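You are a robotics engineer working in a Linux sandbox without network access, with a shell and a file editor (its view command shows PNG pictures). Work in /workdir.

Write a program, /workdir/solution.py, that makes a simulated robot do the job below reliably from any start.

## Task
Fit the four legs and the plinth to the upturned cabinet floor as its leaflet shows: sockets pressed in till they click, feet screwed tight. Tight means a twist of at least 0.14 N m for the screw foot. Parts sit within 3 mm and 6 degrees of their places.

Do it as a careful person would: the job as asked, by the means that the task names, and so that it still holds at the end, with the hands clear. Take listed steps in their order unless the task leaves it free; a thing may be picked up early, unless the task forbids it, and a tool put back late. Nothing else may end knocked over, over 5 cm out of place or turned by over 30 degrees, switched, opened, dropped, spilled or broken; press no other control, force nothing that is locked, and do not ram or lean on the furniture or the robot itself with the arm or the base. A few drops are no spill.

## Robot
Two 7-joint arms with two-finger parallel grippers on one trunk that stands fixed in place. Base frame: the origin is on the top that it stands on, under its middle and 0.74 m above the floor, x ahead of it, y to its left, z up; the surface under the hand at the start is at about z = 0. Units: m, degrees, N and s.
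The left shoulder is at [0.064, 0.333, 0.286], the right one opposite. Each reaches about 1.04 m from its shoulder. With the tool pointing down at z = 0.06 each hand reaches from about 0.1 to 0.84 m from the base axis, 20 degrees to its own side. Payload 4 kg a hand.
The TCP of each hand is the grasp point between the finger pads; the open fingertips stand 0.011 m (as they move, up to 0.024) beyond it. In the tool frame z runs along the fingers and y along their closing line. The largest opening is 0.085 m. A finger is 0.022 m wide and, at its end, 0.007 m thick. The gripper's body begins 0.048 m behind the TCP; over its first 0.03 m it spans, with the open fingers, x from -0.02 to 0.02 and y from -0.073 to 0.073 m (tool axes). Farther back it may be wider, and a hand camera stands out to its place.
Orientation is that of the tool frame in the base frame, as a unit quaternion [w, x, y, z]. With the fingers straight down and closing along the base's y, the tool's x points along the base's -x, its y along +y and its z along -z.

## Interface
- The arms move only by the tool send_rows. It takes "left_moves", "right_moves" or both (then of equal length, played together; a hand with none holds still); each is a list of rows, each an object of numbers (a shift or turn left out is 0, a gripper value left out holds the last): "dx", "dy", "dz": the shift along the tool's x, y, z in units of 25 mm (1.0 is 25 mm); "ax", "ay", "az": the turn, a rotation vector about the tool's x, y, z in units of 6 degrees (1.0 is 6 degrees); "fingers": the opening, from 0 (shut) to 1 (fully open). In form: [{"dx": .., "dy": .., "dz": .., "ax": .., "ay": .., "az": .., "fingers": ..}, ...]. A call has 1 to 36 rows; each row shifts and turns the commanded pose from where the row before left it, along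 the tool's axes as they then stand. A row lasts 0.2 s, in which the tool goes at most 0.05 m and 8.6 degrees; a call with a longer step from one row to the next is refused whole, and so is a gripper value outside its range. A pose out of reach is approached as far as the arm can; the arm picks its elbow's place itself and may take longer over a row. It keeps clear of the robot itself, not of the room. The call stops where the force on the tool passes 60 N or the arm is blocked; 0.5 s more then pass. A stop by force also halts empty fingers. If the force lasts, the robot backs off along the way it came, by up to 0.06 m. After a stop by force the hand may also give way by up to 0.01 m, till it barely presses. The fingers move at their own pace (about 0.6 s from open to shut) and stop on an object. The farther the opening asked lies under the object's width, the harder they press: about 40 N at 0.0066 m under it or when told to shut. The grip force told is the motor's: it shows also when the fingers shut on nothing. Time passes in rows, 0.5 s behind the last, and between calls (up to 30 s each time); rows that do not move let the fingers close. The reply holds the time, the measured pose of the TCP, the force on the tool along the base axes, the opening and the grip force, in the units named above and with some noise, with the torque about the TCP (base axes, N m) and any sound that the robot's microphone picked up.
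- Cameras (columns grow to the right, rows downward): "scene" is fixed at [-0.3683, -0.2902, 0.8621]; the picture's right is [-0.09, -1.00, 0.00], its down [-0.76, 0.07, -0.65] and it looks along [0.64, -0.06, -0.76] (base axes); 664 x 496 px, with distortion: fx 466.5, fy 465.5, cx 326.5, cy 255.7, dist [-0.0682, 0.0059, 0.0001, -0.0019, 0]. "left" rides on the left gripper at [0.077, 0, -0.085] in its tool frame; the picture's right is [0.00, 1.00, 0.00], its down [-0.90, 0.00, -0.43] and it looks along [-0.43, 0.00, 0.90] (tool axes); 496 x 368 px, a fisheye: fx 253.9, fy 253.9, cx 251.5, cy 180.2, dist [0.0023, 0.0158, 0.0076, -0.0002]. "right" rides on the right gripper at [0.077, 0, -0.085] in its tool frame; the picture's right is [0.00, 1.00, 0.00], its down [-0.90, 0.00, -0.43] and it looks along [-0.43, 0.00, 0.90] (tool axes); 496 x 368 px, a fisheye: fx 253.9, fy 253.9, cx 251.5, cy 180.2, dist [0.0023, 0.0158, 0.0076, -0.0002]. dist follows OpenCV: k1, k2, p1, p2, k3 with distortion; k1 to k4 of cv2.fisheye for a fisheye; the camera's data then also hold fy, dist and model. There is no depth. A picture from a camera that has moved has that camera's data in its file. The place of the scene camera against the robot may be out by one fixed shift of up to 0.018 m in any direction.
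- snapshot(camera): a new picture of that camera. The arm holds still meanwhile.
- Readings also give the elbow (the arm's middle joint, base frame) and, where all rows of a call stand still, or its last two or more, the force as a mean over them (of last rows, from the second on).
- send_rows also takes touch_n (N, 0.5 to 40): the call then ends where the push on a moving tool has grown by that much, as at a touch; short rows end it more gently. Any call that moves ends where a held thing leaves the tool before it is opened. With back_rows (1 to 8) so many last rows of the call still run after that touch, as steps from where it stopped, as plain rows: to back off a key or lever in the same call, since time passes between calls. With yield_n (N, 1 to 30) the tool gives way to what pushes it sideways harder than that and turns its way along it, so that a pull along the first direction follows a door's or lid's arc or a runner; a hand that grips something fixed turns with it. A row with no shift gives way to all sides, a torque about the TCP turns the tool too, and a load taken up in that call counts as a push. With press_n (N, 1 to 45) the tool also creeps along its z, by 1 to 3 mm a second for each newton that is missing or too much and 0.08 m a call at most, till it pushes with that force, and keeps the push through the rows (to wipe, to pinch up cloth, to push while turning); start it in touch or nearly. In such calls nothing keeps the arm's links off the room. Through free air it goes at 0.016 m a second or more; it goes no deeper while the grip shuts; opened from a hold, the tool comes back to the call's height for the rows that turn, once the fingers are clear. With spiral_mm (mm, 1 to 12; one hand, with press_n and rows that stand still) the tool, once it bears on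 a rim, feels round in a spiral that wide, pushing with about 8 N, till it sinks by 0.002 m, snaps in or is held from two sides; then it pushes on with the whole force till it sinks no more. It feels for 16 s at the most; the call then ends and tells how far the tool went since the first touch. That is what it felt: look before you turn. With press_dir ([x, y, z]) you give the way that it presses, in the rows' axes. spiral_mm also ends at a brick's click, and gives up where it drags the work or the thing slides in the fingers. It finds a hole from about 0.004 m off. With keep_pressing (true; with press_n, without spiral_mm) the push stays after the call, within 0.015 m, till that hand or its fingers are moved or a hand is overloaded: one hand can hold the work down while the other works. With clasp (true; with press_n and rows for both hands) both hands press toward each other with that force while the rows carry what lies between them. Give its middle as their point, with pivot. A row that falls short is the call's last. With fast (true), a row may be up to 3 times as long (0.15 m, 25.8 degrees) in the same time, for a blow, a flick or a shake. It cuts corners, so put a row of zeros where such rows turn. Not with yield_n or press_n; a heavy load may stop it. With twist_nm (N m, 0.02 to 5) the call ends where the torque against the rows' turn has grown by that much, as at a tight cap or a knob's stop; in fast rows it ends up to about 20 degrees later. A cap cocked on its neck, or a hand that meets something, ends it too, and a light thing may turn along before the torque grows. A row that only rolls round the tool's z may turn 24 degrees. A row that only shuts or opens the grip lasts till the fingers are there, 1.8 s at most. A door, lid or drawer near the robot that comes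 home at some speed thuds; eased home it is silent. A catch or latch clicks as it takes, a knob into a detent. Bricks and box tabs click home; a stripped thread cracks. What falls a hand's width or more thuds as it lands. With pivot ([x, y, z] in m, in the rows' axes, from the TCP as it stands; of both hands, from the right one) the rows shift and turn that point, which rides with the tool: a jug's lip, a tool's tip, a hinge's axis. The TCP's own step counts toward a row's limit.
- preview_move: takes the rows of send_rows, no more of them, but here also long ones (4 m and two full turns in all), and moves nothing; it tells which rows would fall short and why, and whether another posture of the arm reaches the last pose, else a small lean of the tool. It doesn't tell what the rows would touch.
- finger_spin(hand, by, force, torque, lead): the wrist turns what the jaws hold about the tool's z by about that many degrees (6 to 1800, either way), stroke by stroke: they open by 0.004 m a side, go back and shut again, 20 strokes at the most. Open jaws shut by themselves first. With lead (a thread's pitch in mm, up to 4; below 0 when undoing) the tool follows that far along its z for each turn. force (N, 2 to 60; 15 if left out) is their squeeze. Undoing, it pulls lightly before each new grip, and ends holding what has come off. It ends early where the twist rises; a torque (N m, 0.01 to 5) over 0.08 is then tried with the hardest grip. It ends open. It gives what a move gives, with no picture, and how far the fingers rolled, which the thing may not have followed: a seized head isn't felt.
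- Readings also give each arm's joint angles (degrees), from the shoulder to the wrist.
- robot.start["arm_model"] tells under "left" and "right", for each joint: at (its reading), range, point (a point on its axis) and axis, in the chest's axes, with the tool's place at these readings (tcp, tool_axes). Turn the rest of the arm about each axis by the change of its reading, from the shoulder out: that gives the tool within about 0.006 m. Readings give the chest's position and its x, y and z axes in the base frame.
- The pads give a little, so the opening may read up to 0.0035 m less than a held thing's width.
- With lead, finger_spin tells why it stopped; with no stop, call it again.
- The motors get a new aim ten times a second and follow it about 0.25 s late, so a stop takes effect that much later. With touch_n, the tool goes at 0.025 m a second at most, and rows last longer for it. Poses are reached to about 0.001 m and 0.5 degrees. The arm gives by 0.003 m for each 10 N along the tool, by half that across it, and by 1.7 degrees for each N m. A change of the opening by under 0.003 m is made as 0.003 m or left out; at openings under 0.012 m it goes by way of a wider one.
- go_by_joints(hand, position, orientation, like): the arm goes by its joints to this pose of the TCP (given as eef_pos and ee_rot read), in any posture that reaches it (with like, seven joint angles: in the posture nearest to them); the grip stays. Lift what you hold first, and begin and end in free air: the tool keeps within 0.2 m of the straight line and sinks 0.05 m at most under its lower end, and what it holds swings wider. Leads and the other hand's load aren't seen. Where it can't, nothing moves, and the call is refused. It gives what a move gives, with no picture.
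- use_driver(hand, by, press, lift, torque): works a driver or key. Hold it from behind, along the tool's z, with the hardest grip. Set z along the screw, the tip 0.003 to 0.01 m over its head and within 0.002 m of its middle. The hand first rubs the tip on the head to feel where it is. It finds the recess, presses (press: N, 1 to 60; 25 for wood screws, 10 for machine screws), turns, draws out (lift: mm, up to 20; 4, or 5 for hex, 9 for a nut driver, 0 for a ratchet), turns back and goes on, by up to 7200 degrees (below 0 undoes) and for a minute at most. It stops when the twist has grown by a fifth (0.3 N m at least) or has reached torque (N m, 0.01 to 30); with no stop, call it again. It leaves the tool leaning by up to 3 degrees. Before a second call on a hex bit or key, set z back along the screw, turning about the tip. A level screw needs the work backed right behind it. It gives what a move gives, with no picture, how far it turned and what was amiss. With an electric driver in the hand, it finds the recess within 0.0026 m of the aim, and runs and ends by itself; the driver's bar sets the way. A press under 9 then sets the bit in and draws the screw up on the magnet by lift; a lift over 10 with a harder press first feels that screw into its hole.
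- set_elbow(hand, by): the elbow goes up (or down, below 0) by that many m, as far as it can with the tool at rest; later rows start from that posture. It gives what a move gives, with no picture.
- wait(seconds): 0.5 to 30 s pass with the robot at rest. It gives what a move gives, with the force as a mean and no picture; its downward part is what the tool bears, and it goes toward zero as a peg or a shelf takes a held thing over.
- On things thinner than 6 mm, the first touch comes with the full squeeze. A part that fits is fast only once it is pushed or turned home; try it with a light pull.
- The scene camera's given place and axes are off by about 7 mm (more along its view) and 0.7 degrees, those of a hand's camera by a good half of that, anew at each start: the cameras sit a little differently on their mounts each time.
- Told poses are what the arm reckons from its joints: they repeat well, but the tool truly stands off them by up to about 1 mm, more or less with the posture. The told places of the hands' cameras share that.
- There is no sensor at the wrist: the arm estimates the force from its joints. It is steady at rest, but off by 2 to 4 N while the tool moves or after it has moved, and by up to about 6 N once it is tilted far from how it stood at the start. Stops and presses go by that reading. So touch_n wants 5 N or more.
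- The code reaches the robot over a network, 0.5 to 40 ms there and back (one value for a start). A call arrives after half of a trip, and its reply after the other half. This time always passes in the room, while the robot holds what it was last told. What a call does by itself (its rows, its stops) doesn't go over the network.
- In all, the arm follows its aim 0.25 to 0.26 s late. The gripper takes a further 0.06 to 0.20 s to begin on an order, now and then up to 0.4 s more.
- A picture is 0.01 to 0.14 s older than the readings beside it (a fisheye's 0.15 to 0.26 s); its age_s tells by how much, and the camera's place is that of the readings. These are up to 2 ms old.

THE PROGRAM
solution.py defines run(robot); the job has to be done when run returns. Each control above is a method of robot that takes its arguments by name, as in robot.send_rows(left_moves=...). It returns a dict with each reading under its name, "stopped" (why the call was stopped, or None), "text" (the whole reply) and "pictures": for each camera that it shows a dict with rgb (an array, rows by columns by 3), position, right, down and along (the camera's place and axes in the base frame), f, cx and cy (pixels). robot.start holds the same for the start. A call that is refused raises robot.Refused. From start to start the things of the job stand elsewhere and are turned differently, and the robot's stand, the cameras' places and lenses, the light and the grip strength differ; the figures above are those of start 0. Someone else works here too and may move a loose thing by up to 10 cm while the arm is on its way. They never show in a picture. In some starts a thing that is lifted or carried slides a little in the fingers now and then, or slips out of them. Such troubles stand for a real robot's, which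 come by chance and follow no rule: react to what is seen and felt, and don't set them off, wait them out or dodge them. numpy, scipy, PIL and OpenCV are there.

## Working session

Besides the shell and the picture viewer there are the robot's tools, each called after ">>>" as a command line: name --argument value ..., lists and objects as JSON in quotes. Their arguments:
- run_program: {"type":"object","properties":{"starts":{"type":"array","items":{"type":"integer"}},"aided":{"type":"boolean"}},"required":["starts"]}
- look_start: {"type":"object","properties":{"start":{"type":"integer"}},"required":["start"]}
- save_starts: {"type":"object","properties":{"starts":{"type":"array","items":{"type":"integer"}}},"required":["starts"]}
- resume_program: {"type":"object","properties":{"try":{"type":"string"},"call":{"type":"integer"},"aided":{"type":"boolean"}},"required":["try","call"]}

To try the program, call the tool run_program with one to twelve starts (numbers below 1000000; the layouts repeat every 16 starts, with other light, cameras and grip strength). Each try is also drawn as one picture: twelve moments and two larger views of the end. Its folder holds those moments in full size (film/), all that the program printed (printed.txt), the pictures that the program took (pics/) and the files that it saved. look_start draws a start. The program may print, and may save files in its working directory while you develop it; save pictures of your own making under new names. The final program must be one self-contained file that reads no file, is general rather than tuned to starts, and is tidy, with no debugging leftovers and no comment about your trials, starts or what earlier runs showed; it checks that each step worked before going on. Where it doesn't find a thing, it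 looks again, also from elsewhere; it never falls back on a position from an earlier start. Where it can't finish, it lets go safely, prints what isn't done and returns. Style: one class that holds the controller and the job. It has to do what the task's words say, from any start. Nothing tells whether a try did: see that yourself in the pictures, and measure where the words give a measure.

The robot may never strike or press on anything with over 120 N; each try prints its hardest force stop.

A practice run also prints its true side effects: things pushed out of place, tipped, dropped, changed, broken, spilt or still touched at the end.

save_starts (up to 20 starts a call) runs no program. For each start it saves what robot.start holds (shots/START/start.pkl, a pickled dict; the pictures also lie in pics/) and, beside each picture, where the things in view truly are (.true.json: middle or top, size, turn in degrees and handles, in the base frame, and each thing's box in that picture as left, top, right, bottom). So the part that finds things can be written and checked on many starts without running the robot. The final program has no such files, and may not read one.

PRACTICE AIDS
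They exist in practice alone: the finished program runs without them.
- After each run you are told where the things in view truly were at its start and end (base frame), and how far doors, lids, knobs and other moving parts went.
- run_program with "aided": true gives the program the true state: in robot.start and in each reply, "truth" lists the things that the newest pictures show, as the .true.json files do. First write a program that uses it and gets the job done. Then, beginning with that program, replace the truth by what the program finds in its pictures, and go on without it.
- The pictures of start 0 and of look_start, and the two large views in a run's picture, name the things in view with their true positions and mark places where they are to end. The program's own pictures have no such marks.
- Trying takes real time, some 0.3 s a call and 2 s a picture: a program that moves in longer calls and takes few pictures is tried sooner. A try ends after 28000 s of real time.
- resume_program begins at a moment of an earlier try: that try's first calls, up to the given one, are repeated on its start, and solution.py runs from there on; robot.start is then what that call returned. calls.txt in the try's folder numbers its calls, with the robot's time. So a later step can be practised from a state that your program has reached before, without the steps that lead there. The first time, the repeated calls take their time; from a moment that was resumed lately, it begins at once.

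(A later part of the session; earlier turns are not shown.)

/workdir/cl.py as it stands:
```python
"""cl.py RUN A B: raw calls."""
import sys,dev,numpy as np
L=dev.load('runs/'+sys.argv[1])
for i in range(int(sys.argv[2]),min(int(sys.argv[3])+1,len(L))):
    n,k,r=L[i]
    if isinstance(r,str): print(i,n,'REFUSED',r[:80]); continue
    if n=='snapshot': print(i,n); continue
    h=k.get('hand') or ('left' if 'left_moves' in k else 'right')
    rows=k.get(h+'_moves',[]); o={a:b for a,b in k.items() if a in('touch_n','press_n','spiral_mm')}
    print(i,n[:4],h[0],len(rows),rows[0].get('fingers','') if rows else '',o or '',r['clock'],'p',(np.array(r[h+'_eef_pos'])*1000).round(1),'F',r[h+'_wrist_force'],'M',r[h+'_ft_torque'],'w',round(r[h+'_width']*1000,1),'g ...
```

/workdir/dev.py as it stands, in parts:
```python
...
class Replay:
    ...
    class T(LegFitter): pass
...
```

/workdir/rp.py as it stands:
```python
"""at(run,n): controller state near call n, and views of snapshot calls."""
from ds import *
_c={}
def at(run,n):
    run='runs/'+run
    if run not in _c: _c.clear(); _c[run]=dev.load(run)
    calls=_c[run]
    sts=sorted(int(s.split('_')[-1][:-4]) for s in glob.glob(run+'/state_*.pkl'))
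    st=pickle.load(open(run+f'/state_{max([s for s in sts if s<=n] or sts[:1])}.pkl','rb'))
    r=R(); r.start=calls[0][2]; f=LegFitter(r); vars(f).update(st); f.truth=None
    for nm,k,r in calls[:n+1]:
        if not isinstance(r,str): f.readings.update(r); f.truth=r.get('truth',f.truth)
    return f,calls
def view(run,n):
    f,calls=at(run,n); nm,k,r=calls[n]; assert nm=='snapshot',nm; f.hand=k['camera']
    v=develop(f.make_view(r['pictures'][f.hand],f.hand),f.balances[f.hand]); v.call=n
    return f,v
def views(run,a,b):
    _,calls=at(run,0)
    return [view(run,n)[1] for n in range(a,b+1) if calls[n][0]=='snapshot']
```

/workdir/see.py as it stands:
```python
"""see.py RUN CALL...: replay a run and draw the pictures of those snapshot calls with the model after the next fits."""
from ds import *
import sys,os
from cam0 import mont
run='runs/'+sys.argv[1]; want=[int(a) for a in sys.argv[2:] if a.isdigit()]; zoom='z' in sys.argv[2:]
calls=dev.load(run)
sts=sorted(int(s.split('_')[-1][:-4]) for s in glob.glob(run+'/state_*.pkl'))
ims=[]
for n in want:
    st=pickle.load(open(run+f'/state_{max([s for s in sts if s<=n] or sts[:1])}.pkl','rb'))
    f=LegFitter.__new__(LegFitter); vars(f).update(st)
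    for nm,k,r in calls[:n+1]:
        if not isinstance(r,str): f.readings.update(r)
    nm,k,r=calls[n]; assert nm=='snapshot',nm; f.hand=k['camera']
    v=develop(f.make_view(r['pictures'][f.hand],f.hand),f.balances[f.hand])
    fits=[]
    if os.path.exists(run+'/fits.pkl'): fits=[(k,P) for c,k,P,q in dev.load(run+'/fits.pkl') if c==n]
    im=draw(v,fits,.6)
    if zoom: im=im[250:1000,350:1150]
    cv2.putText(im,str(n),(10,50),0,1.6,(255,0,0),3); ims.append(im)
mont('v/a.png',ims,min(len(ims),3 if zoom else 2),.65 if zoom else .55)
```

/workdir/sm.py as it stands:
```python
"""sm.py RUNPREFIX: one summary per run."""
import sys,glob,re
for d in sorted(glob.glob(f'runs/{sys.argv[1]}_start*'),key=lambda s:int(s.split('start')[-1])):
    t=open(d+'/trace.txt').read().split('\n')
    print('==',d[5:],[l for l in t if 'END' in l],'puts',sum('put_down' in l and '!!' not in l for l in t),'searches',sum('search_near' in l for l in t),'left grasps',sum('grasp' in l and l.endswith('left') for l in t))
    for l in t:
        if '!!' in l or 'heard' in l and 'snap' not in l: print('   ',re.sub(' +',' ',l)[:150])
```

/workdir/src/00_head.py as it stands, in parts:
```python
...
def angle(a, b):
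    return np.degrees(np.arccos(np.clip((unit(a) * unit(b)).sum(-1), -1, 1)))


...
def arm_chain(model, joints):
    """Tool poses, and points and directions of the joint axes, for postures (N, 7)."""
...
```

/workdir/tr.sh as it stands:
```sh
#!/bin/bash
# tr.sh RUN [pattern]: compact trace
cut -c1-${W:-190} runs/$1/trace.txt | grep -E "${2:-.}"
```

>>> run_program --starts '[110,111,112,113,114,115,116,117,118,119,120,121]' --aided true

```text
start 110: the program ran to its end; ended at 1658 s after 835 calls; force stops 0; side effects: none; picture: runs/021_start110/film.png
truly, at the start (base frame, m): leg tube middle [0.189, -0.279, 0.052], turned 44.0 degrees; leg tube middle [0.538, -0.749, 0.043], turned 133.0 degrees; leg tube middle [0.139, -0.459, 0.043], turned 22.0 degrees; leg tube middle [0.676, -0.605, 0.052], turned -134.0 degrees; plinth board middle [0.535, -0.229, 0.047], turned -45.0 degrees; leg socket middle [0.098, -0.243, 0.019], turned -132.0 degrees; leg socket middle [0.364, -0.554, 0.019], turned 178.0 degrees; leg socket middle [0.011, -0.18, 0.019], turned -148.0 degrees; leg socket middle [0.625, -0.631, 0.028], turned 139.0 degrees; screw foot middle [0.316, -0.097, 0.033], turned 69.0 degrees; screw foot middle [0.587, -0.523, 0.035], turned -45.0 degrees; screw foot middle [0.175, -0.192, 0.033], turned -16.0 degrees; screw foot middle [0.668, -0.764, 0.018], turned 74.0 degrees; leg leaflet middle [0.643, -0.121, 0.133], turned -45.0 degrees; cabinet floor panel middle [0.417, -0.347, 0.018], turned -45.0 degrees; leg kit board middle [0.449, -0.315, 0.018], turned -45.0 degrees
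truly, at the end (base frame, m): leg tube middle [0.481, -0.474, 0.078], turned 43.0 degrees; leg tube middle [0.291, -0.283, 0.078], turned 133.0 degrees; leg tube middle [0.562, -0.393, 0.078], turned 135.0 degrees; leg tube middle [0.372, -0.202, 0.078], turned -137.0 degrees; plinth board middle [0.375, -0.389, 0.065], turned -45.0 degrees; leg socket middle [0.563, -0.393, 0.036], turned -45.0 degrees; leg socket middle [0.29, -0.283, 0.036], turned 135.0 degrees; leg socket middle [0.372, -0.202, 0.036], turned 135.0 degrees; leg socket middle [0.481, -0.474, 0.036], turned 135.0 degrees; screw foot middle [0.291, -0.283, 0.12], turned 49.0 degrees; screw foot middle [0.481, -0.474, 0.12], turned -46.0 degrees; screw foot middle [0.562, -0.393, 0.12], turned 110.0 degrees; screw foot middle [0.372, -0.202, 0.12], turned 65.0 degrees; cabinet floor panel middle [0.418, -0.346, 0.018], turned -45.0 degrees; leg kit board middle [0.449, -0.315, 0.018], turned -45.0 degrees
Trying again, as something has come near the socket
Taking another way, as go_by_joints was refused: it found no way there; nothing moved
Taking another way, as go_by_joints was refused: it found no way there; nothing moved
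Taking another way, as go_by_joints was refused: it found no way there; nothing moved
Trying again, as there is no clear way for the arm
Trying again, as the foot is not where it was

start 111: the program ran to its end; ended at 1584 s after 764 calls; force stops 0; side effects: none; picture: runs/021_start111/film.png
truly, at the start (base frame, m): leg tube middle [0.283, -0.132, 0.052], turned -68.0 degrees; leg tube middle [0.517, -0.743, 0.043], turned -84.0 degrees; leg tube middle [-0.072, -0.231, 0.043], turned 29.0 degrees; leg tube middle [0.778, -0.733, 0.016], turned 46.0 degrees; plinth board middle [0.535, -0.228, 0.047], turned -45.0 degrees; leg socket middle [0.276, -0.028, 0.028], turned 11.0 degrees; leg socket middle [0.401, -0.573, 0.019], turned 90.0 degrees; leg socket middle [0.128, -0.116, 0.028], turned -74.0 degrees; leg socket middle [0.59, -0.643, 0.03], turned -45.0 degrees; screw foot middle [0.127, -0.256, 0.021], turned -111.0 degrees; screw foot middle [0.601, -0.781, 0.024], turned -72.0 degrees; screw foot middle [0.04, -0.23, 0.024], turned -57.0 degrees; screw foot middle [0.648, -0.585, 0.035], turned -45.0 degrees; leg leaflet middle [0.643, -0.121, 0.133], turned -45.0 degrees; cabinet floor panel middle [0.417, -0.346, 0.018], turned -45.0 degrees; leg kit board middle [0.449, -0.315, 0.018], turned -45.0 degrees
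truly, at the end (base frame, m): leg tube middle [0.481, -0.474, 0.078], turned -137.0 degrees; leg tube middle [0.29, -0.283, 0.078], turned -47.0 degrees; leg tube middle [0.372, -0.201, 0.078], turned -47.0 degrees; leg tube middle [0.563, -0.392, 0.078], turned -47.0 degrees; plinth board middle [0.375, -0.389, 0.065], turned -45.0 degrees; leg socket middle [0.29, -0.283, 0.036], turned -45.0 degrees; leg socket middle [0.481, -0.474, 0.036], turned 135.0 degrees; leg socket middle [0.563, -0.392, 0.036], turned -45.0 degrees; leg socket middle [0.372, -0.201, 0.036], turned -45.0 degrees; screw foot middle [0.563, -0.392, 0.12], turned -36.0 degrees; screw foot middle [0.481, -0.474, 0.12], turned -120.0 degrees; screw foot middle [0.372, -0.201, 0.12], turned -93.0 degrees; screw foot middle [0.29, -0.283, 0.12], turned -21.0 degrees; cabinet floor panel middle [0.418, -0.346, 0.018], turned -45.0 degrees; leg kit board middle [0.449, -0.315, 0.018], turned -45.0 degrees
Trying again, as something has come near the foot
Trying again, as there is no way to take hold of a foot

start 112: the program ran to its end; ended at 1335 s after 609 calls; force stops 0; side effects: none; picture: runs/021_start112/film.png
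truly, at the start (base frame, m): leg tube middle [0.087, 0.048, 0.043], turned -23.0 degrees; leg tube middle [0.649, -0.699, 0.052], turned -45.0 degrees; leg tube middle [0.207, -0.192, 0.052], turned -145.0 degrees; leg tube middle [0.549, -0.72, 0.043], turned 134.0 degrees; plinth board middle [0.535, -0.229, 0.047], turned -45.0 degrees; leg socket middle [-0.028, -0.146, 0.019], turned 53.0 degrees; leg socket middle [0.455, -0.644, 0.019], turned -70.0 degrees; leg socket middle [0.109, -0.116, 0.031], turned -85.0 degrees; leg socket middle [0.614, -0.757, 0.019], turned -161.0 degrees; screw foot middle [0.14, -0.267, 0.024], turned 50.0 degrees; screw foot middle [0.587, -0.523, 0.035], turned -45.0 degrees; screw foot middle [0.298, -0.064, 0.033], turned -125.0 degrees; screw foot middle [0.674, -0.622, 0.031], turned 157.0 degrees; leg leaflet middle [0.643, -0.121, 0.133], turned -45.0 degrees; cabinet floor panel middle [0.417, -0.347, 0.018], turned -45.0 degrees; leg kit board middle [0.449, -0.315, 0.018], turned -45.0 degrees
truly, at the end (base frame, m): leg tube middle [0.563, -0.392, 0.078], turned -47.0 degrees; leg tube middle [0.372, -0.201, 0.078], turned -47.0 degrees; leg tube middle [0.482, -0.474, 0.078], turned -137.0 degrees; leg tube middle [0.291, -0.282, 0.078], turned 133.0 degrees; plinth board middle [0.375, -0.39, 0.065], turned -45.0 degrees; leg socket middle [0.563, -0.392, 0.036], turned -45.0 degrees; leg socket middle [0.481, -0.474, 0.036], turned -45.0 degrees; leg socket middle [0.291, -0.282, 0.036], turned 135.0 degrees; leg socket middle [0.372, -0.201, 0.036], turned -45.0 degrees; screw foot middle [0.563, -0.392, 0.12], turned 81.0 degrees; screw foot middle [0.291, -0.282, 0.12], turned -17.0 degrees; screw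 foot middle [0.482, -0.474, 0.12], turned 115.0 degrees; screw foot middle [0.372, -0.201, 0.12], turned -114.0 degrees; cabinet floor panel middle [0.418, -0.346, 0.018], turned -45.0 degrees; leg kit board middle [0.449, -0.315, 0.018], turned -45.0 degrees

start 113: the program ran to its end; ended at 1341 s after 601 calls; force stops 0; side effects: none; picture: runs/021_start113/film.png
truly, at the start (base frame, m): leg tube middle [0.263, -0.057, 0.052], turned 134.0 degrees; leg tube middle [0.667, -0.732, 0.052], turned -86.0 degrees; leg tube middle [0.116, 0.057, 0.043], turned -11.0 degrees; leg tube middle [0.702, -0.646, 0.052], turned -45.0 degrees; plinth board middle [0.535, -0.229, 0.047], turned -45.0 degrees; leg socket middle [0.072, -0.124, 0.032], turned 128.0 degrees; leg socket middle [0.516, -0.706, 0.019], turned 66.0 degrees; leg socket middle [0.195, 0.011, 0.028], turned -143.0 degrees; leg socket middle [0.582, -0.772, 0.019], turned -37.0 degrees; screw foot middle [0.045, -0.214, 0.024], turned -98.0 degrees; screw foot middle [0.587, -0.523, 0.035], turned -45.0 degrees; screw foot middle [0.175, -0.354, 0.024], turned -44.0 degrees; screw foot middle [0.648, -0.585, 0.035], turned -45.0 degrees; leg leaflet middle [0.643, -0.121, 0.133], turned -45.0 degrees; cabinet floor panel middle [0.417, -0.347, 0.018], turned -45.0 degrees; leg kit board middle [0.449, -0.315, 0.018], turned -45.0 degrees
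truly, at the end (base frame, m): leg tube middle [0.481, -0.474, 0.078], turned 133.0 degrees; leg tube middle [0.372, -0.202, 0.078], turned -47.0 degrees; leg tube middle [0.562, -0.393, 0.078], turned -136.0 degrees; leg tube middle [0.29, -0.283, 0.078], turned -47.0 degrees; plinth board middle [0.374, -0.39, 0.065], turned -45.0 degrees; leg socket middle [0.29, -0.283, 0.036], turned 135.0 degrees; leg socket middle [0.372, -0.202, 0.036], turned -45.0 degrees; leg socket middle [0.481, -0.474, 0.036], turned 135.0 degrees; leg socket middle [0.562, -0.393, 0.036], turned -45.0 degrees; screw foot middle [0.562, -0.393, 0.12], turned -95.0 degrees; screw foot middle [0.29, -0.283, 0.12], turned -23.0 degrees; screw foot middle [0.372, -0.202, 0.12], turned 72.0 degrees; screw foot middle [0.481, -0.474, 0.12], turned -38.0 degrees; cabinet floor panel middle [0.417, -0.347, 0.018], turned -45.0 degrees; leg kit board middle [0.449, -0.315, 0.018], turned -45.0 degrees

start 114: the program ran to its end; ended at 1297 s after 596 calls; force stops 0; side effects: none; picture: runs/021_start114/film.png
truly, at the start (base frame, m): leg tube middle [0.167, -0.021, 0.052], turned -32.0 degrees; leg tube middle [0.687, -0.711, 0.052], turned 138.0 degrees; leg tube middle [0.22, -0.118, 0.052], turned 118.0 degrees; leg tube middle [0.578, -0.808, 0.043], turned -34.0 degrees; plinth board middle [0.535, -0.228, 0.047], turned -45.0 degrees; leg socket middle [0.262, -0.034, 0.028], turned 71.0 degrees; leg socket middle [0.433, -0.602, 0.019], turned -173.0 degrees; leg socket middle [0.021, -0.21, 0.019], turned 26.0 degrees; leg socket middle [0.556, -0.709, 0.019], turned 7.0 degrees; screw foot middle [0.141, -0.267, 0.024], turned -6.0 degrees;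 screw foot middle [0.587, -0.523, 0.035], turned -45.0 degrees; screw foot middle [0.285, -0.15, 0.027], turned -163.0 degrees; screw foot middle [0.684, -0.61, 0.033], turned 13.0 degrees; leg leaflet middle [0.643, -0.121, 0.133], turned -45.0 degrees; cabinet floor panel middle [0.417, -0.346, 0.018], turned -45.0 degrees; leg kit board middle [0.449, -0.315, 0.018], turned -45.0 degrees
truly, at the end (base frame, m): leg tube middle [0.481, -0.474, 0.078], turned -137.0 degrees; leg tube middle [0.563, -0.393, 0.078], turned 133.0 degrees; leg tube middle [0.291, -0.283, 0.078], turned 43.0 degrees; leg tube middle [0.372, -0.202, 0.078], turned -47.0 degrees; plinth board middle [0.375, -0.39, 0.065], turned -45.0 degrees; leg socket middle [0.291, -0.283, 0.036], turned -45.0 degrees; leg socket middle [0.481, -0.474, 0.036], turned 135.0 degrees; leg socket middle [0.563, -0.393, 0.036], turned 135.0 degrees; leg socket middle [0.372, -0.201, 0.036], turned 135.0 degrees; screw foot middle [0.563, -0.393, 0.12], turned -1.0 degrees; screw foot middle [0.291, -0.283, 0.12], turned -17.0 degrees; screw foot middle [0.372, -0.202, 0.12], turned 172.0 degrees; screw foot middle [0.481, -0.474, 0.12], turned 66.0 degrees; cabinet floor panel middle [0.418, -0.346, 0.018], turned -45.0 degrees; leg kit board middle [0.449, -0.315, 0.018], turned -45.0 degrees

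start 115: the program ran to its end; ended at 1365 s after 635 calls; force stops 0; side effects: none; picture: runs/021_start115/film.png
truly, at the start (base frame, m): leg tube middle [0.198, -0.4, 0.043], turned -124.0 degrees; leg tube middle [0.591, -0.786, 0.043], turned 100.0 degrees; leg tube middle [0.259, -0.125, 0.052], turned 90.0 degrees; leg tube middle [0.702, -0.646, 0.052], turned -45.0 degrees; plinth board middle [0.535, -0.229, 0.047], turned -45.0 degrees; leg socket middle [0.272, -0.019, 0.028], turned -37.0 degrees; leg socket middle [0.427, -0.618, 0.019], turned 102.0 degrees; leg socket middle [0.135, -0.243, 0.024], turned -107.0 degrees; leg socket middle [0.59, -0.643, 0.03], turned -45.0 degrees; screw foot middle [0.035, -0.209, 0.024], turned 158.0 degrees; screw foot middle [0.587, -0.523, 0.035], turned -45.0 degrees; screw foot middle [0.333, -0.081, 0.033], turned -146.0 degrees; screw foot middle [0.648, -0.585, 0.035], turned -45.0 degrees; leg leaflet middle [0.643, -0.121, 0.133], turned -45.0 degrees; cabinet floor panel middle [0.417, -0.347, 0.018], turned -45.0 degrees; leg kit board middle [0.449, -0.315, 0.018], turned -45.0 degrees
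truly, at the end (base frame, m): leg tube middle [0.291, -0.283, 0.078], turned -137.0 degrees; leg tube middle [0.372, -0.201, 0.078], turned -137.0 degrees; leg tube middle [0.482, -0.474, 0.078], turned 43.0 degrees; leg tube middle [0.563, -0.392, 0.078], turned 43.0 degrees; plinth board middle [0.375, -0.39, 0.065], turned -45.0 degrees; leg socket middle [0.291, -0.283, 0.036], turned -45.0 degrees; leg socket middle [0.482, -0.474, 0.036], turned 135.0 degrees; leg socket middle [0.563, -0.392, 0.036], turned -45.0 degrees; leg socket middle [0.372, -0.201, 0.036], turned -45.0 degrees; screw foot middle [0.563, -0.392, 0.12], turned 168.0 degrees; screw foot middle [0.291, -0.283, 0.12], turned -16.0 degrees; screw foot middle [0.482, -0.474, 0.12], turned 111.0 degrees; screw foot middle [0.372, -0.201, 0.12], turned -46.0 degrees; cabinet floor panel middle [0.418, -0.346, 0.018], turned -45.0 degrees; leg kit board middle [0.449, -0.315, 0.018], turned -45.0 degrees
Trying again, as the socket is not where it was

start 116: the program ran to its end; ended at 1515 s after 758 calls; force stops 0; side effects: none; picture: runs/021_start116/film.png
truly, at the start (base frame, m): leg tube middle [0.173, -0.377, 0.043], turned -95.0 degrees; leg tube middle [0.662, -0.66, 0.052], turned -165.0 degrees; leg tube middle [0.3, -0.091, 0.052], turned 77.0 degrees; leg tube middle [0.718, -0.7, 0.043], turned 44.0 degrees; plinth board middle [0.535, -0.228, 0.047], turned -45.0 degrees; leg socket middle [0.09, -0.233, 0.019], turned 134.0 degrees; leg socket middle [0.467, -0.634, 0.019], turned 58.0 degrees; leg socket middle [0.145, -0.021, 0.028], turned 147.0 degrees; leg socket middle [0.556, -0.689, 0.019], turned -57.0 degrees; screw foot middle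 [0.218, -0.208, 0.033], turned 21.0 degrees; screw foot middle [0.587, -0.523, 0.035], turned -45.0 degrees; screw foot middle [0.602, -0.771, 0.024], turned -76.0 degrees; leg leaflet middle [0.643, -0.121, 0.133], turned -45.0 degrees; cabinet floor panel middle [0.417, -0.346, 0.018], turned -45.0 degrees; leg kit board middle [0.449, -0.315, 0.018], turned -45.0 degrees
truly, at the end (base frame, m): leg tube middle [0.563, -0.392, 0.078], turned -47.0 degrees; leg tube middle [0.29, -0.282, 0.078], turned 133.0 degrees; leg tube middle [0.481, -0.474, 0.078], turned 43.0 degrees; leg tube middle [0.372, -0.201, 0.078], turned 133.0 degrees; plinth board middle [0.374, -0.39, 0.065], turned -45.0 degrees; leg socket middle [0.563, -0.392, 0.036], turned 135.0 degrees; leg socket middle [0.481, -0.474, 0.036], turned 135.0 degrees; leg socket middle [0.29, -0.282, 0.036], turned -45.0 degrees; leg socket middle [0.372, -0.201, 0.036], turned 135.0 degrees; screw foot middle [0.563, -0.392, 0.12], turned -26.0 degrees; screw foot middle [0.29, -0.282, 0.12], turned -23.0 degrees; screw foot middle [0.372, -0.201, 0.12], turned 38.0 degrees; screw foot middle [0.481, -0.474, 0.12], turned 0.0 degrees; cabinet floor panel middle [0.418, -0.346, 0.018], turned -45.0 degrees; leg kit board middle [0.449, -0.315, 0.018], turned -45.0 degrees
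Trying again, as the socket is not where it was
Trying again, as something has come near the foot
Trying again, as there is no way to take hold of a foot

start 117: the program ran to its end; ended at 1475 s after 687 calls; force stops 0; side effects: none; picture: runs/021_start117/film.png
truly, at the start (base frame, m): leg tube middle [0.043, -0.229, 0.043], turned 164.0 degrees; leg tube middle [0.77, -0.725, 0.016], turned 41.0 degrees; leg tube middle [0.354, -0.059, 0.052], turned -131.0 degrees; leg tube middle [0.572, -0.695, 0.043], turned 93.0 degrees; plinth board middle [0.564, -0.195, 0.047], turned 135.0 degrees; leg socket middle [0.156, -0.242, 0.019], turned 66.0 degrees; leg socket middle [0.406, -0.498, 0.019], turned 175.0 degrees; leg socket middle [0.156, -0.138, 0.03], turned -45.0 degrees; leg socket middle [0.629, -0.642, 0.028], turned -9.0 degrees; screw foot middle [0.218, -0.306, 0.024], turned -26.0 degrees; screw foot middle [0.655, -0.75, 0.024], turned -107.0 degrees; screw foot middle [0.25, -0.112, 0.033], turned -115.0 degrees; screw foot middle [0.66, -0.518, 0.033], turned -116.0 degrees; leg leaflet middle [0.678, -0.086, 0.133], turned -45.0 degrees; cabinet floor panel middle [0.452, -0.311, 0.018], turned -45.0 degrees; leg kit board middle [0.484, -0.279, 0.018], turned -45.0 degrees
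truly, at the end (base frame, m): leg tube middle [0.407, -0.166, 0.078], turned 43.0 degrees; leg tube middle [0.598, -0.358, 0.078], turned 43.0 degrees; leg tube middle [0.516, -0.439, 0.078], turned 133.0 degrees; leg tube middle [0.326, -0.247, 0.078], turned 133.0 degrees; plinth board middle [0.41, -0.355, 0.065], turned -45.0 degrees; leg socket middle [0.598, -0.358, 0.036], turned -45.0 degrees; leg socket middle [0.326, -0.247, 0.036], turned 135.0 degrees; leg socket middle [0.408, -0.166, 0.036], turned -45.0 degrees; leg socket middle [0.516, -0.439, 0.036], turned 135.0 degrees; screw foot middle [0.598, -0.358, 0.12], turned -56.0 degrees; screw foot middle [0.407, -0.166, 0.12], turned -93.0 degrees; screw foot middle [0.516, -0.439, 0.12], turned 122.0 degrees; screw foot middle [0.326, -0.247, 0.12], turned -106.0 degrees; cabinet floor panel middle [0.453, -0.311, 0.018], turned -45.0 degrees; leg kit board middle [0.485, -0.279, 0.018], turned -45.0 degrees
Trying again, as the tube is not where it was

start 118: the program ran to its end; ended at 2087 s after 1437 calls; force stops 0; side effects: wj leg3 on the floor; picture: runs/021_start118/film.png
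truly, at the start (base frame, m): leg tube middle [0.205, -0.188, 0.052], turned 145.0 degrees; leg tube middle [0.495, -0.774, 0.043], turned 143.0 degrees; leg tube middle [0.272, -0.071, 0.052], turned -41.0 degrees; leg tube middle [0.745, -0.741, 0.016], turned -130.0 degrees; plinth board middle [0.535, -0.229, 0.047], turned -45.0 degrees; leg socket middle [0.204, 0.003, 0.028], turned 176.0 degrees; leg socket middle [0.433, -0.59, 0.019], turned -104.0 degrees; leg socket middle [0.093, -0.198, 0.023], turned 96.0 degrees; leg socket middle [0.59, -0.643, 0.03], turned -45.0 degrees; screw foot middle [0.175, -0.368, 0.024], turned 77.0 degrees; screw foot middle [0.549, -0.701, 0.024], turned -148.0 degrees; screw foot middle [-0.021, -0.162, 0.024], turned 29.0 degrees; screw foot middle [0.648, -0.585, 0.035], turned -45.0 degrees; leg leaflet middle [0.643, -0.121, 0.133], turned -45.0 degrees; cabinet floor panel middle [0.417, -0.347, 0.018], turned -45.0 degrees; leg kit board middle [0.449, -0.315, 0.018], turned -45.0 degrees
truly, at the end (base frame, m): leg tube middle [0.482, -0.474, 0.078], turned 135.0 degrees; leg tube middle [0.291, -0.283, 0.078], turned 135.0 degrees; leg tube middle [0.372, -0.201, 0.078], turned -45.0 degrees; leg tube middle [0.217, -0.79, -0.724], turned -158.0 degrees; plinth board middle [0.535, -0.229, 0.047], turned -45.0 degrees; leg socket middle [0.291, -0.283, 0.036], turned -45.0 degrees; leg socket middle [0.482, -0.474, 0.036], turned -45.0 degrees; leg socket middle [0.563, -0.393, 0.036], turned 135.0 degrees; leg socket middle [0.372, -0.202, 0.036], turned 135.0 degrees; screw foot middle [0.175, -0.368, 0.024], turned 77.0 degrees; screw foot middle [0.549, -0.701, 0.024], turned -148.0 degrees; screw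 foot middle [-0.021, -0.162, 0.024], turned 29.0 degrees; screw foot middle [0.648, -0.585, 0.035], turned -45.0 degrees; cabinet floor panel middle [0.418, -0.347, 0.018], turned -45.0 degrees; leg kit board middle [0.449, -0.315, 0.018], turned -45.0 degrees
Trying again, as the socket is not where it was
Trying again, as the tube is not between the fingers
Trying again, as the tube is not where it was
Trying again, as no tube is to be found
Trying again, as no tube is to be found
Trying again, as no tube is to be found
Trying again, as no tube is to be found
Trying again, as no tube is to be found
Trying again, as no tube is to be found
Trying again, as no tube is to be found
Giving up, as no tube is to be found
Not done: 1 x tube
Not done: 1 x plinth
Not done: 4 x foot

start 119: the program ran to its end; ended at 1313 s after 593 calls; force stops 0; side effects: none; picture: runs/021_start119/film.png
truly, at the start (base frame, m): leg tube middle [0.189, -0.173, 0.052], turned -74.0 degrees; leg tube middle [0.575, -0.806, 0.043], turned 0.0 degrees; leg tube middle [0.212, -0.377, 0.043], turned -20.0 degrees; leg tube middle [0.702, -0.646, 0.052], turned -45.0 degrees; plinth board middle [0.535, -0.229, 0.047], turned -45.0 degrees; leg socket middle [0.137, -0.267, 0.019], turned 120.0 degrees; leg socket middle [0.515, -0.68, 0.019], turned 81.0 degrees; leg socket middle [0.199, -0.008, 0.028], turned -61.0 degrees; leg socket middle [0.59, -0.643, 0.03], turned -45.0 degrees; screw foot middle [0.327, -0.069, 0.033], turned -33.0 degrees; screw foot middle [0.587, -0.523, 0.035], turned -45.0 degrees; screw foot middle [0.144, -0.086, 0.031], turned 178.0 degrees; screw foot middle [0.648, -0.585, 0.035], turned -45.0 degrees; leg leaflet middle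 [0.643, -0.121, 0.133], turned -45.0 degrees; cabinet floor panel middle [0.417, -0.347, 0.018], turned -45.0 degrees; leg kit board middle [0.449, -0.315, 0.018], turned -45.0 degrees
truly, at the end (base frame, m): leg tube middle [0.372, -0.202, 0.078], turned -137.0 degrees; leg tube middle [0.29, -0.283, 0.078], turned -47.0 degrees; leg tube middle [0.481, -0.474, 0.078], turned -47.0 degrees; leg tube middle [0.562, -0.393, 0.078], turned 43.0 degrees; plinth board middle [0.375, -0.39, 0.065], turned -45.0 degrees; leg socket middle [0.562, -0.393, 0.036], turned 135.0 degrees; leg socket middle [0.481, -0.474, 0.036], turned 135.0 degrees; leg socket middle [0.29, -0.283, 0.036], turned -45.0 degrees; leg socket middle [0.372, -0.202, 0.036], turned -45.0 degrees; screw foot middle [0.481, -0.474, 0.12], turned -138.0 degrees; screw foot middle [0.29, -0.283, 0.12], turned -16.0 degrees; screw foot middle [0.562, -0.393, 0.12], turned 38.0 degrees; screw foot middle [0.372, -0.201, 0.12], turned -42.0 degrees; cabinet floor panel middle [0.417, -0.346, 0.018], turned -45.0 degrees; leg kit board middle [0.449, -0.315, 0.018], turned -45.0 degrees

start 120: the program ran to its end; ended at 1320 s after 611 calls; force stops 0; side effects: none; picture: runs/021_start120/film.png
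truly, at the start (base frame, m): leg tube middle [-0.014, -0.178, 0.016], turned -53.0 degrees; leg tube middle [0.495, -0.745, 0.043], turned 81.0 degrees; leg tube middle [0.28, -0.107, 0.052], turned 126.0 degrees; leg tube middle [0.738, -0.66, 0.052], turned -93.0 degrees; plinth board middle [0.535, -0.228, 0.047], turned -45.0 degrees; leg socket middle [0.126, -0.255, 0.019], turned 139.0 degrees; leg socket middle [0.375, -0.567, 0.019], turned -67.0 degrees; leg socket middle [0.185, -0.371, 0.019], turned -151.0 degrees; leg socket middle [0.663, -0.709, 0.032], turned -61.0 degrees; screw foot middle [0.179, -0.115, 0.035], turned -126.0 degrees; screw foot middle [0.587, -0.523, 0.035], turned -45.0 degrees; screw foot middle [0.221, 0.003, 0.033], turned 6.0 degrees; screw foot middle [0.648, -0.585, 0.035], turned -45.0 degrees; leg leaflet middle [0.643, -0.121, 0.133], turned -45.0 degrees; leg kit board middle [0.449, -0.315, 0.018], turned -45.0 degrees; cabinet floor panel middle [0.417, -0.346, 0.018], turned -45.0 degrees
truly, at the end (base frame, m): leg tube middle [0.563, -0.393, 0.078], turned -137.0 degrees; leg tube middle [0.291, -0.283, 0.078], turned 43.0 degrees; leg tube middle [0.482, -0.474, 0.078], turned 44.0 degrees; leg tube middle [0.372, -0.201, 0.078], turned 43.0 degrees; plinth board middle [0.375, -0.389, 0.065], turned -45.0 degrees; leg socket middle [0.563, -0.393, 0.036], turned 135.0 degrees; leg socket middle [0.291, -0.283, 0.036], turned -45.0 degrees; leg socket middle [0.372, -0.201, 0.036], turned -45.0 degrees; leg socket middle [0.482, -0.474, 0.036], turned -45.0 degrees; screw foot middle [0.563, -0.393, 0.12], turned 169.0 degrees; screw foot middle [0.291, -0.283, 0.12], turned -15.0 degrees; screw foot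 middle [0.482, -0.474, 0.12], turned -113.0 degrees; screw foot middle [0.372, -0.201, 0.12], turned -15.0 degrees; cabinet floor panel middle [0.418, -0.346, 0.018], turned -45.0 degrees; leg kit board middle [0.449, -0.315, 0.018], turned -45.0 degrees

start 121: the program ran to its end; ended at 1308 s after 597 calls; force stops 0; side effects: none; picture: runs/021_start121/film.png
truly, at the start (base frame, m): leg tube middle [0.175, -0.057, 0.052], turned 169.0 degrees; leg tube middle [0.548, -0.768, 0.043], turned -174.0 degrees; leg tube middle [0.354, -0.087, 0.052], turned -7.0 degrees; leg tube middle [0.698, -0.687, 0.052], turned 158.0 degrees; plinth board middle [0.535, -0.228, 0.047], turned -45.0 degrees; leg socket middle [0.155, -0.287, 0.019], turned 78.0 degrees; leg socket middle [0.511, -0.643, 0.019], turned 37.0 degrees; leg socket middle [0.185, -0.172, 0.028], turned -171.0 degrees; leg socket middle [0.591, -0.704, 0.019], turned -56.0 degrees; screw foot middle [0.034, -0.206, 0.024], turned 148.0 degrees; screw foot middle [0.587, -0.523, 0.035], turned -45.0 degrees; screw foot middle [0.271, -0.05, 0.033], turned -59.0 degrees; screw foot middle [0.648, -0.585, 0.035], turned -45.0 degrees; leg leaflet middle [0.643, -0.121, 0.133], turned -45.0 degrees; cabinet floor panel middle [0.417, -0.346, 0.018], turned -45.0 degrees; leg kit board middle [0.449, -0.315, 0.018], turned -45.0 degrees
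truly, at the end (base frame, m): leg tube middle [0.563, -0.393, 0.078], turned 133.0 degrees; leg tube middle [0.291, -0.283, 0.078], turned -137.0 degrees; leg tube middle [0.481, -0.474, 0.078], turned -47.0 degrees; leg tube middle [0.372, -0.201, 0.078], turned 133.0 degrees; plinth board middle [0.374, -0.389, 0.065], turned -45.0 degrees; leg socket middle [0.372, -0.201, 0.036], turned 135.0 degrees; leg socket middle [0.29, -0.283, 0.036], turned -45.0 degrees; leg socket middle [0.563, -0.393, 0.036], turned -45.0 degrees; leg socket middle [0.481, -0.474, 0.036], turned -45.0 degrees; screw foot middle [0.563, -0.393, 0.12], turned 159.0 degrees; screw foot middle [0.291, -0.283, 0.12], turned -15.0 degrees; screw foot middle [0.481, -0.474, 0.12], turned 178.0 degrees; screw foot middle [0.372, -0.201, 0.12], turned -19.0 degrees; cabinet floor panel middle [0.418, -0.346, 0.018], turned -45.0 degrees; leg kit board middle [0.449, -0.315, 0.018], turned -45.0 degrees
```

```bash
cd /workdir; python3 sm.py 021 | cut -c1-140 | grep -v "no tube is to be" ; W=180 ./tr.sh 021_start118 | grep -B9 -A14 "not between the fingers" | grep -v "recover\|take_stock"
```

```text
== 021_start110 [' 1658 #835  END wall 3973 cpu 138'] puts 1 searches 2 left grasps 0
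     352 #227 !! confirm something has come near the socket q [0.83]
     401 #254 !! fit there is no clear way for the arm q []
     1077 #590 !! confirm the foot is not where it was q [0.02]
== 021_start111 [' 1584 #764  END wall 3812 cpu 111'] puts 1 searches 3 left grasps 1
     1014 #524 !! confirm something has come near the foot q [0.8]
     1214 #584 !! fit there is no way to take hold of a foot q []
== 021_start112 [' 1335 #609  END wall 3422 cpu 90'] puts 0 searches 0 left grasps 0
== 021_start113 [' 1341 #601  END wall 3373 cpu 86'] puts 0 searches 0 left grasps 0
== 021_start114 [' 1297 #596  END wall 3196 cpu 77'] puts 0 searches 0 left grasps 0
== 021_start115 [' 1365 #635  END wall 3358 cpu 96'] puts 1 searches 1 left grasps 0
     294 #190 !! confirm the socket is not where it was q [0.39]
== 021_start116 [' 1515 #758  END wall 3541 cpu 102'] puts 0 searches 4 left grasps 0
     262 #163 !! confirm the socket is not where it was q [0.01]
     656 #449 !! confirm something has come near the foot q [0.77]
     1158 #581 !! fit there is no way to take hold of a foot q []
== 021_start117 [' 1475 #687  END wall 3633 cpu 129'] puts 1 searches 2 left grasps 0
     475 #322 !! confirm the tube is not where it was q [0.]
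== 021_start118 [' 2087 #1437 END wall 4098 cpu 193'] puts 2 searches 4 left grasps 1
     214 #128 !! confirm the socket is not where it was q [0.02]
     593 #385 !! fit the tube is not between the fingers q []
     595 #387 send_rows heard: thud, thud z139.2
     735 #494 !! confirm the tube is not where it was q [0.17]
== 021_start119 [' 1313 #593  END wall 3206 cpu 80'] puts 0 searches 0 left grasps 0
== 021_start120 [' 1320 #611  END wall 3167 cpu 78'] puts 0 searches 0 left grasps 0
== 021_start121 [' 1308 #597  END wall 3177 cpu 81'] puts 0 searches 0 left grasps 0
  559 #358    advance 6 -> 0.01592 F[0.2, 0.6, 1.4] M[0.08, 0.13, 0.2] w32.0 z30.4 the force on the
  562 #361  fit tube 2 
  562 #361   search_near [0.3106, -0.6667, 0.0167] 
  580 #375   grasp tube<[332.6, -629.9, 15.5] tilt89.8 yaw149.9> grip(lean 50 h71 o50) right
  580 #377    confirm ->  q[0.88] err[ 0.2 -0.  -1. ] tilt 89.8/90 yaw -0.0
  586 #381    confirm ->  q[0.86] err[-0.2 -0.7 -0.4] tilt 89.9/90 yaw -0.2
  589 #382    advance 10 -> 0.0009837 F[-0.9, 0.4, 0.7] M[-0.16, -0.36, 0.02] w50.3 z26.7 
  593 #385   send_rows stopped in row 3 (right hand): the held thing left the tool; the commanded pose is now the measured one z139.2
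  593 #385  !! fit the tube is not between the fingers q []
  594 #386  fit tube 2 
  594 #386   search_near [0.3114, -0.6665, 0.128] 
  595 #387    send_rows heard: thud, thud z139.2
  611 #399   survey 
  726 #491  fit tube 2 
  734 #492   grasp tube<[641.4, -1188.6, 56.2] tilt55.8 yaw158.0> grip(lean -20 h69 o50) right
  735 #494    !! confirm the tube is not where it was q [0.17]
  736 #495  fit tube 2 
  736 #495   search_near [0.6362, -1.1538, 0.08] 
```

```bash
cd /workdir; W=180 ./tr.sh 021_start118 | awk '$1>=505 && $1<562' | grep -v "recover\|take_stock"; python3 cl.py 021_start118 382 387 | cut -c1-170; cat mv.py | head -12; python3 mv.py 021_start118 tube 0.3 -0.7 0.25 | tail -12
```

```text
  506 #330   measure_grip q0.85 moved [0.1 0.  0.1] rot [-0.1 -0.1 -0.1] err[-0.  -0.2 -0.4] tilt 0.1/0 yaw 0.1
  509 #333   measure_grip q0.82 moved [-0.1 -0.   0.1] rot [ 0.  -0.   0.1] err[-0.  -0.4  0.3] tilt 0.1/0 yaw 0.0
  509 #333   offset_of [ 1.1 -0.1 -0. ] [0.82]
  516 #338   advance -> 0.001136 F[0.7, -1.6, 4.9] M[0.1, 0.2, 0.01] w31.6 z110.5 
  520 #343   sits -> True q[0.74] err[ 0.5 -0.6 -0.3] tilt 0.4/0 yaw 0.5 off[1.1 0.2 0.2]
  520 #343  fit tube 2 
  526 #345   grasp tube<[712.2, -714.6, 15.3] tilt90.0 yaw-129.8> grip(lean 110 h57 o50) right
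  528 #347    confirm ->  q[0.94] err[-0.5 -0.3 -1.2] tilt 89.9/90 yaw 0.2
  534 #351    confirm ->  q[0.9] err[-0.6 -0.5 -0.2] tilt 89.7/90 yaw 0.8
  536 #352    advance 10 -> 0.001503 F[-0.6, -0.5, 1.2] M[0.12, -0.05, 0.12] w50.3 z30.5 
  540 #355   put_down 
  540 #355    prospects tube arr(720, 4, 4) <[-32.7, 27.2, 15.8] tilt89.7 yaw-129.2> -> arr(720,) 
  540 #355    prospects tube arr(720, 4, 4) <[0.0, 0.0, 0.0] tilt0.0 yaw150.0> -> arr(720,) 
  540 #355    prospects tube arr(720, 4, 4) <[-42.5, 0.0, 15.9] tilt90.0 yaw90.0> -> arr(720,) 
  540 #355    prospects tube arr(720, 4, 4) <[42.5, 0.0, 15.9] tilt90.0 yaw90.0> -> arr(720,) 
  559 #358    advance 6 -> 0.01592 F[0.2, 0.6, 1.4] M[0.08, 0.13, 0.2] w32.0 z30.4 the force on the
382 send r 9  {'touch_n': 10.0} 588.6 p [ 297.4 -691.1   26.7] F [-0.9, 0.4, 0.7] M [-0.16, -0.36, 0.02] w 50.3 g 0.0  
383 send r 1 0.0  590.5 p [ 297.3 -691.2   26.8] F [-0.8, 0.2, 0.9] M [-0.15, -0.36, 0.01] w 31.6 g 41.5  
384 send r 4   591.9 p [ 297.4 -691.8   51.6] F [-1.1, 0.1, -1.2] M [-0.13, -0.33, -0.16] w 31.6 g 42.3  
385 send r 3   593.0 p [ 297.1 -691.5  139.2] F [-0.5, -0.1, -1.3] M [0.03, -0.33, 0.05] w 0.0 g 27.9  in row 3 (right hand): the held thing left the tool; the comma
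386 send r 1   593.8 p [ 297.1 -691.6  139.3] F [-0.5, 0.2, -1.2] M [-0.02, -0.32, 0.02] w 0.0 g 28.1  
387 send r 1 1.0  595.3 p [ 297.2 -691.6  139.2] F [-0.5, 0.3, -1.1] M [-0.04, -0.34, 0.0] w 84.8 g 0.0 thud, thud 
"""mv.py RUN KIND X Y R: truth of things of a kind near a place over time."""
import sys,dev,numpy as np
from fitter import *
calls=dev.load('runs/'+sys.argv[1]); kind=sys.argv[2]; x,y,R=map(float,sys.argv[3:6]); last=None; ln=0
for n,(nm,k,r) in enumerate(calls):
    if isinstance(r,str) or nm not in('snapshot','start'): continue
    ts=[(t['centre'],t['tilt'],t['yaw']) for t in r.get('truth') or [] if dev.KN.get(t['name'])==kind and np.hypot(t['centre'][0]-x,t['centre'][1]-y)<R]
    if ts and ts!=last: print('last seen',ln,'-> now',n,ts); last=ts
    if ts: ln=n
last seen 0 -> now 0 [([0.495, -0.774, 0.043], 0, 143.0)]
last seen 264 -> now 299 [([0.438, -0.498, 0.155], 0, 135.0)]
last seen 299 -> now 302 [([0.439, -0.498, 0.114], 1, 135.0)]
last seen 302 -> now 365 [([0.311, -0.666, 0.016], 90, 150.0)]
last seen 381 -> now 390 [([0.217, -0.79, -0.724], 90, -158.0)]
```

```bash
cd /workdir; python3 see.py 021_start118 377 381
```

```text
(no output)
```

View /workdir/v/a.png

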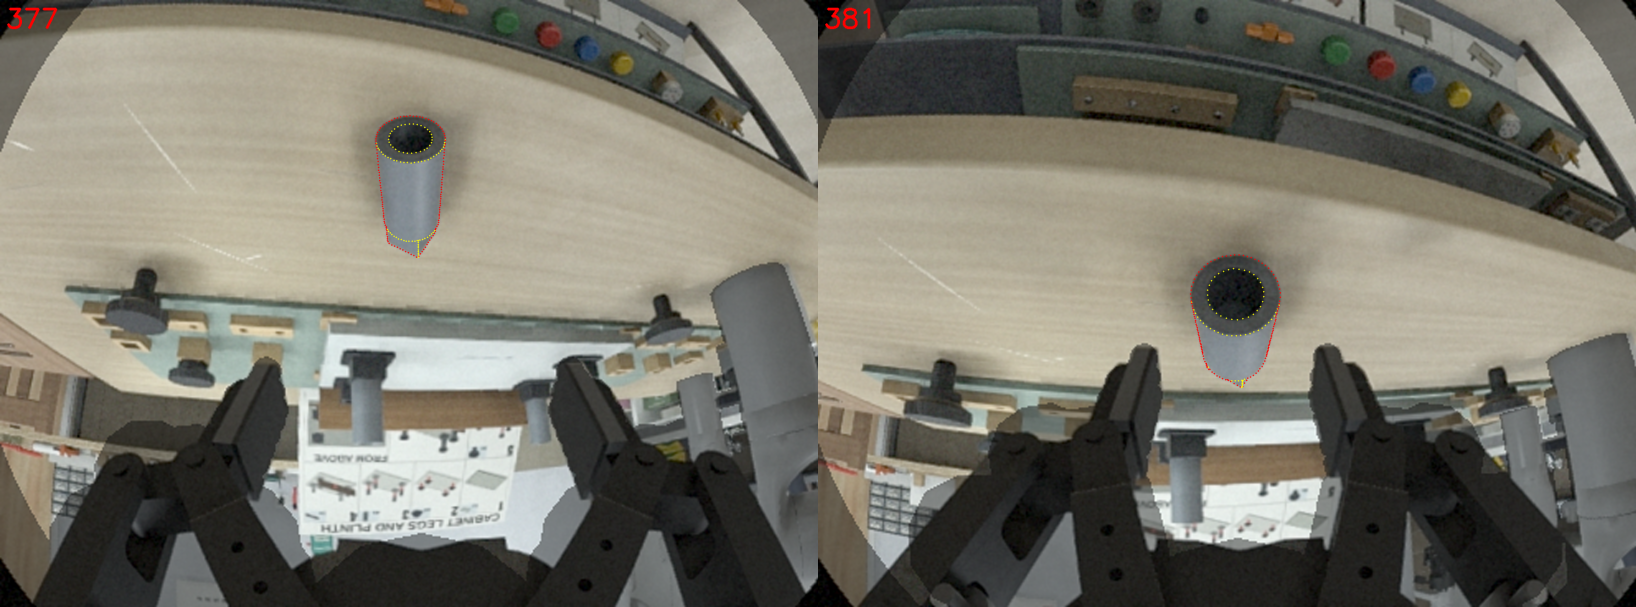

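```bash
cd /workdir; cat > t30.py <<'E'
from rp import *
import sys
np.set_printoptions(precision=3,suppress=True,linewidth=170)
f,calls=at(sys.argv[1],0)
for n,(nm,k,r) in enumerate(calls):
    if isinstance(r,str):
        q=np.array(last[k['hand']+'_joint angles']); T=arm_chain(f.arms[k['hand']],np.linspace(q,k['like'],30))[0]
        print(n,k['hand'],q.round(),np.round(k['like']),'w',last[k['hand']+'_width'],'tilt',angle(T[:,:3,2],-Z)[[0,7,15,22,29]].round(),T[[0,15,29],:3,3].round(2).tolist())
    elif 'right_joint angles' in r: last=r
E
python3 t30.py 021_start110; W=150 ./tr.sh 021_start110 | awk '$1>=340 && $1<450' | grep -v "recover\|take_stock\|prospects"; echo; W=150 ./tr.sh 021_start111 | awk '$1>=1205 && $1<1290' | grep -v "recover\|prospects"; echo;  W=150 ./tr.sh 021_start116 | awk '$1>=1150 && $1<1215' | grep -v "recover\|prospects"
```

```text
252 right [  7.  40. -65. 130.  17.  69. 139.] [ -1.  12. -45. 113.  27.  78.  31.] w 0.0365 tilt [39. 33. 27. 24. 25.] [[0.1, -0.24, 0.15], [0.22, -0.23, 0.18], [0.33, -0.26, 0.26]]
253 right [  7.  40. -65. 130.  17.  69. 139.] [ -9.  19. -58. 117.  34.  75.  23.] w 0.0365 tilt [39. 32. 26. 23. 24.] [[0.1, -0.24, 0.15], [0.22, -0.23, 0.17], [0.32, -0.26, 0.22]]
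254 right [  7.  40. -65. 130.  17.  69. 139.] [-20.  25. -75. 116.  38.  83.  21.] w 0.0365 tilt [39. 32. 26. 24. 24.] [[0.1, -0.24, 0.15], [0.22, -0.23, 0.18], [0.32, -0.27, 0.23]]
  341 #222   sits -> True q[0.92] err[-0.2  1.  -2.5] tilt 0.8/0 yaw 0.6 off[ 2.   1.2 -1.4]
  341 #222  fit socket 2 
  351 #225   grasp socket<[97.8, -243.6, -0.9] tilt0.7 yaw48.0> grip(lean -30 h43 o44) right
  352 #227    !! confirm something has come near the socket q [0.83]
  352 #228  fit socket 2 
  352 #228   search_near [0.098, -0.2435, 0.0179] 
  389 #243   grasp socket<[97.9, -244.4, -1.1] tilt0.4 yaw48.2> grip(lean 40 h42 o44) right
  390 #245    confirm ->  q[0.79] err[-0.6  0.4 -1.7] tilt 1.7/0 yaw 0.0
  397 #248    advance 10 -> 0.0004267 F[0.9, 2.9, -0.4] M[-0.15, -0.19, 0.27] w44.8 z40.8 
  401 #251  fit socket 2 
  401 #254  !! fit there is no clear way for the arm q []
  402 #255  put_down 
  417 #258   advance 6 -> 0.0145 F[1.5, -0.5, 1.5] M[-0.25, -0.15, -0.25] w36.5 z49.7 the force on the
  420 #261  fit socket 2 
  426 #264   grasp socket<[244.3, 33.8, 7.6] tilt0.1 yaw-20.0> grip(lean -0 h40 o53) right
  427 #266    confirm ->  q[0.83] err[-1.3  1.8 -1.3] tilt 0.6/0 yaw 0.7
  432 #270    confirm ->  q[0.78] err[-1.6  2.  -0.9] tilt 0.8/0 yaw 0.6
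  434 #271    advance 10 -> 0.0009591 F[0.4, -0.1, 0.4] M[0.22, -0.13, 0.19] w53.1 z47.8 
  438 #274  fit socket 2 
  445 #278   measure_grip q0.76 moved [ 0.2  0.2 -0.6] rot [-0.   0.1 -0. ] err[-0.1 -0.3 -1.3] tilt 0.2/1 yaw -0.1

 1210 #579    finger_spin fingers rolled: 425.0 | strokes: 5 | stopped: the twist at the wrist rose to the torque asked for z148.1
 1214 #584   sits -> True q[0.78] err[-0.5 -0.8  0.3] tilt 0.1/0 yaw 0.2 off[0.2 0.  0.2]
 1214 #584  fit foot 2 
 1214 #584  !! fit there is no way to take hold of a foot q []
 1215 #585  fit foot 2 
 1215 #585   search_near [0.6872, -0.25, 0.0305] 
 1232 #598    take_stock -> [] missing ['foot']
 1232 #598   survey 

 1154 #576    finger_spin fingers rolled: 476.0 | strokes: 5 | stopped: the twist at the wrist rose to the torque asked for z147.1
 1158 #581   sits -> True q[0.81] err[-0.4 -0.6  0.3] tilt 0.7/0 yaw -0.4 off[1.1 0.2 0.5]
 1158 #581  fit foot 2 
 1158 #581  !! fit there is no way to take hold of a foot q []
 1160 #582  fit foot 2 
 1160 #582   search_near [0.6847, -0.2505, 0.0329] 
 1175 #595    take_stock -> [] missing ['foot']
 1175 #595   survey 
```

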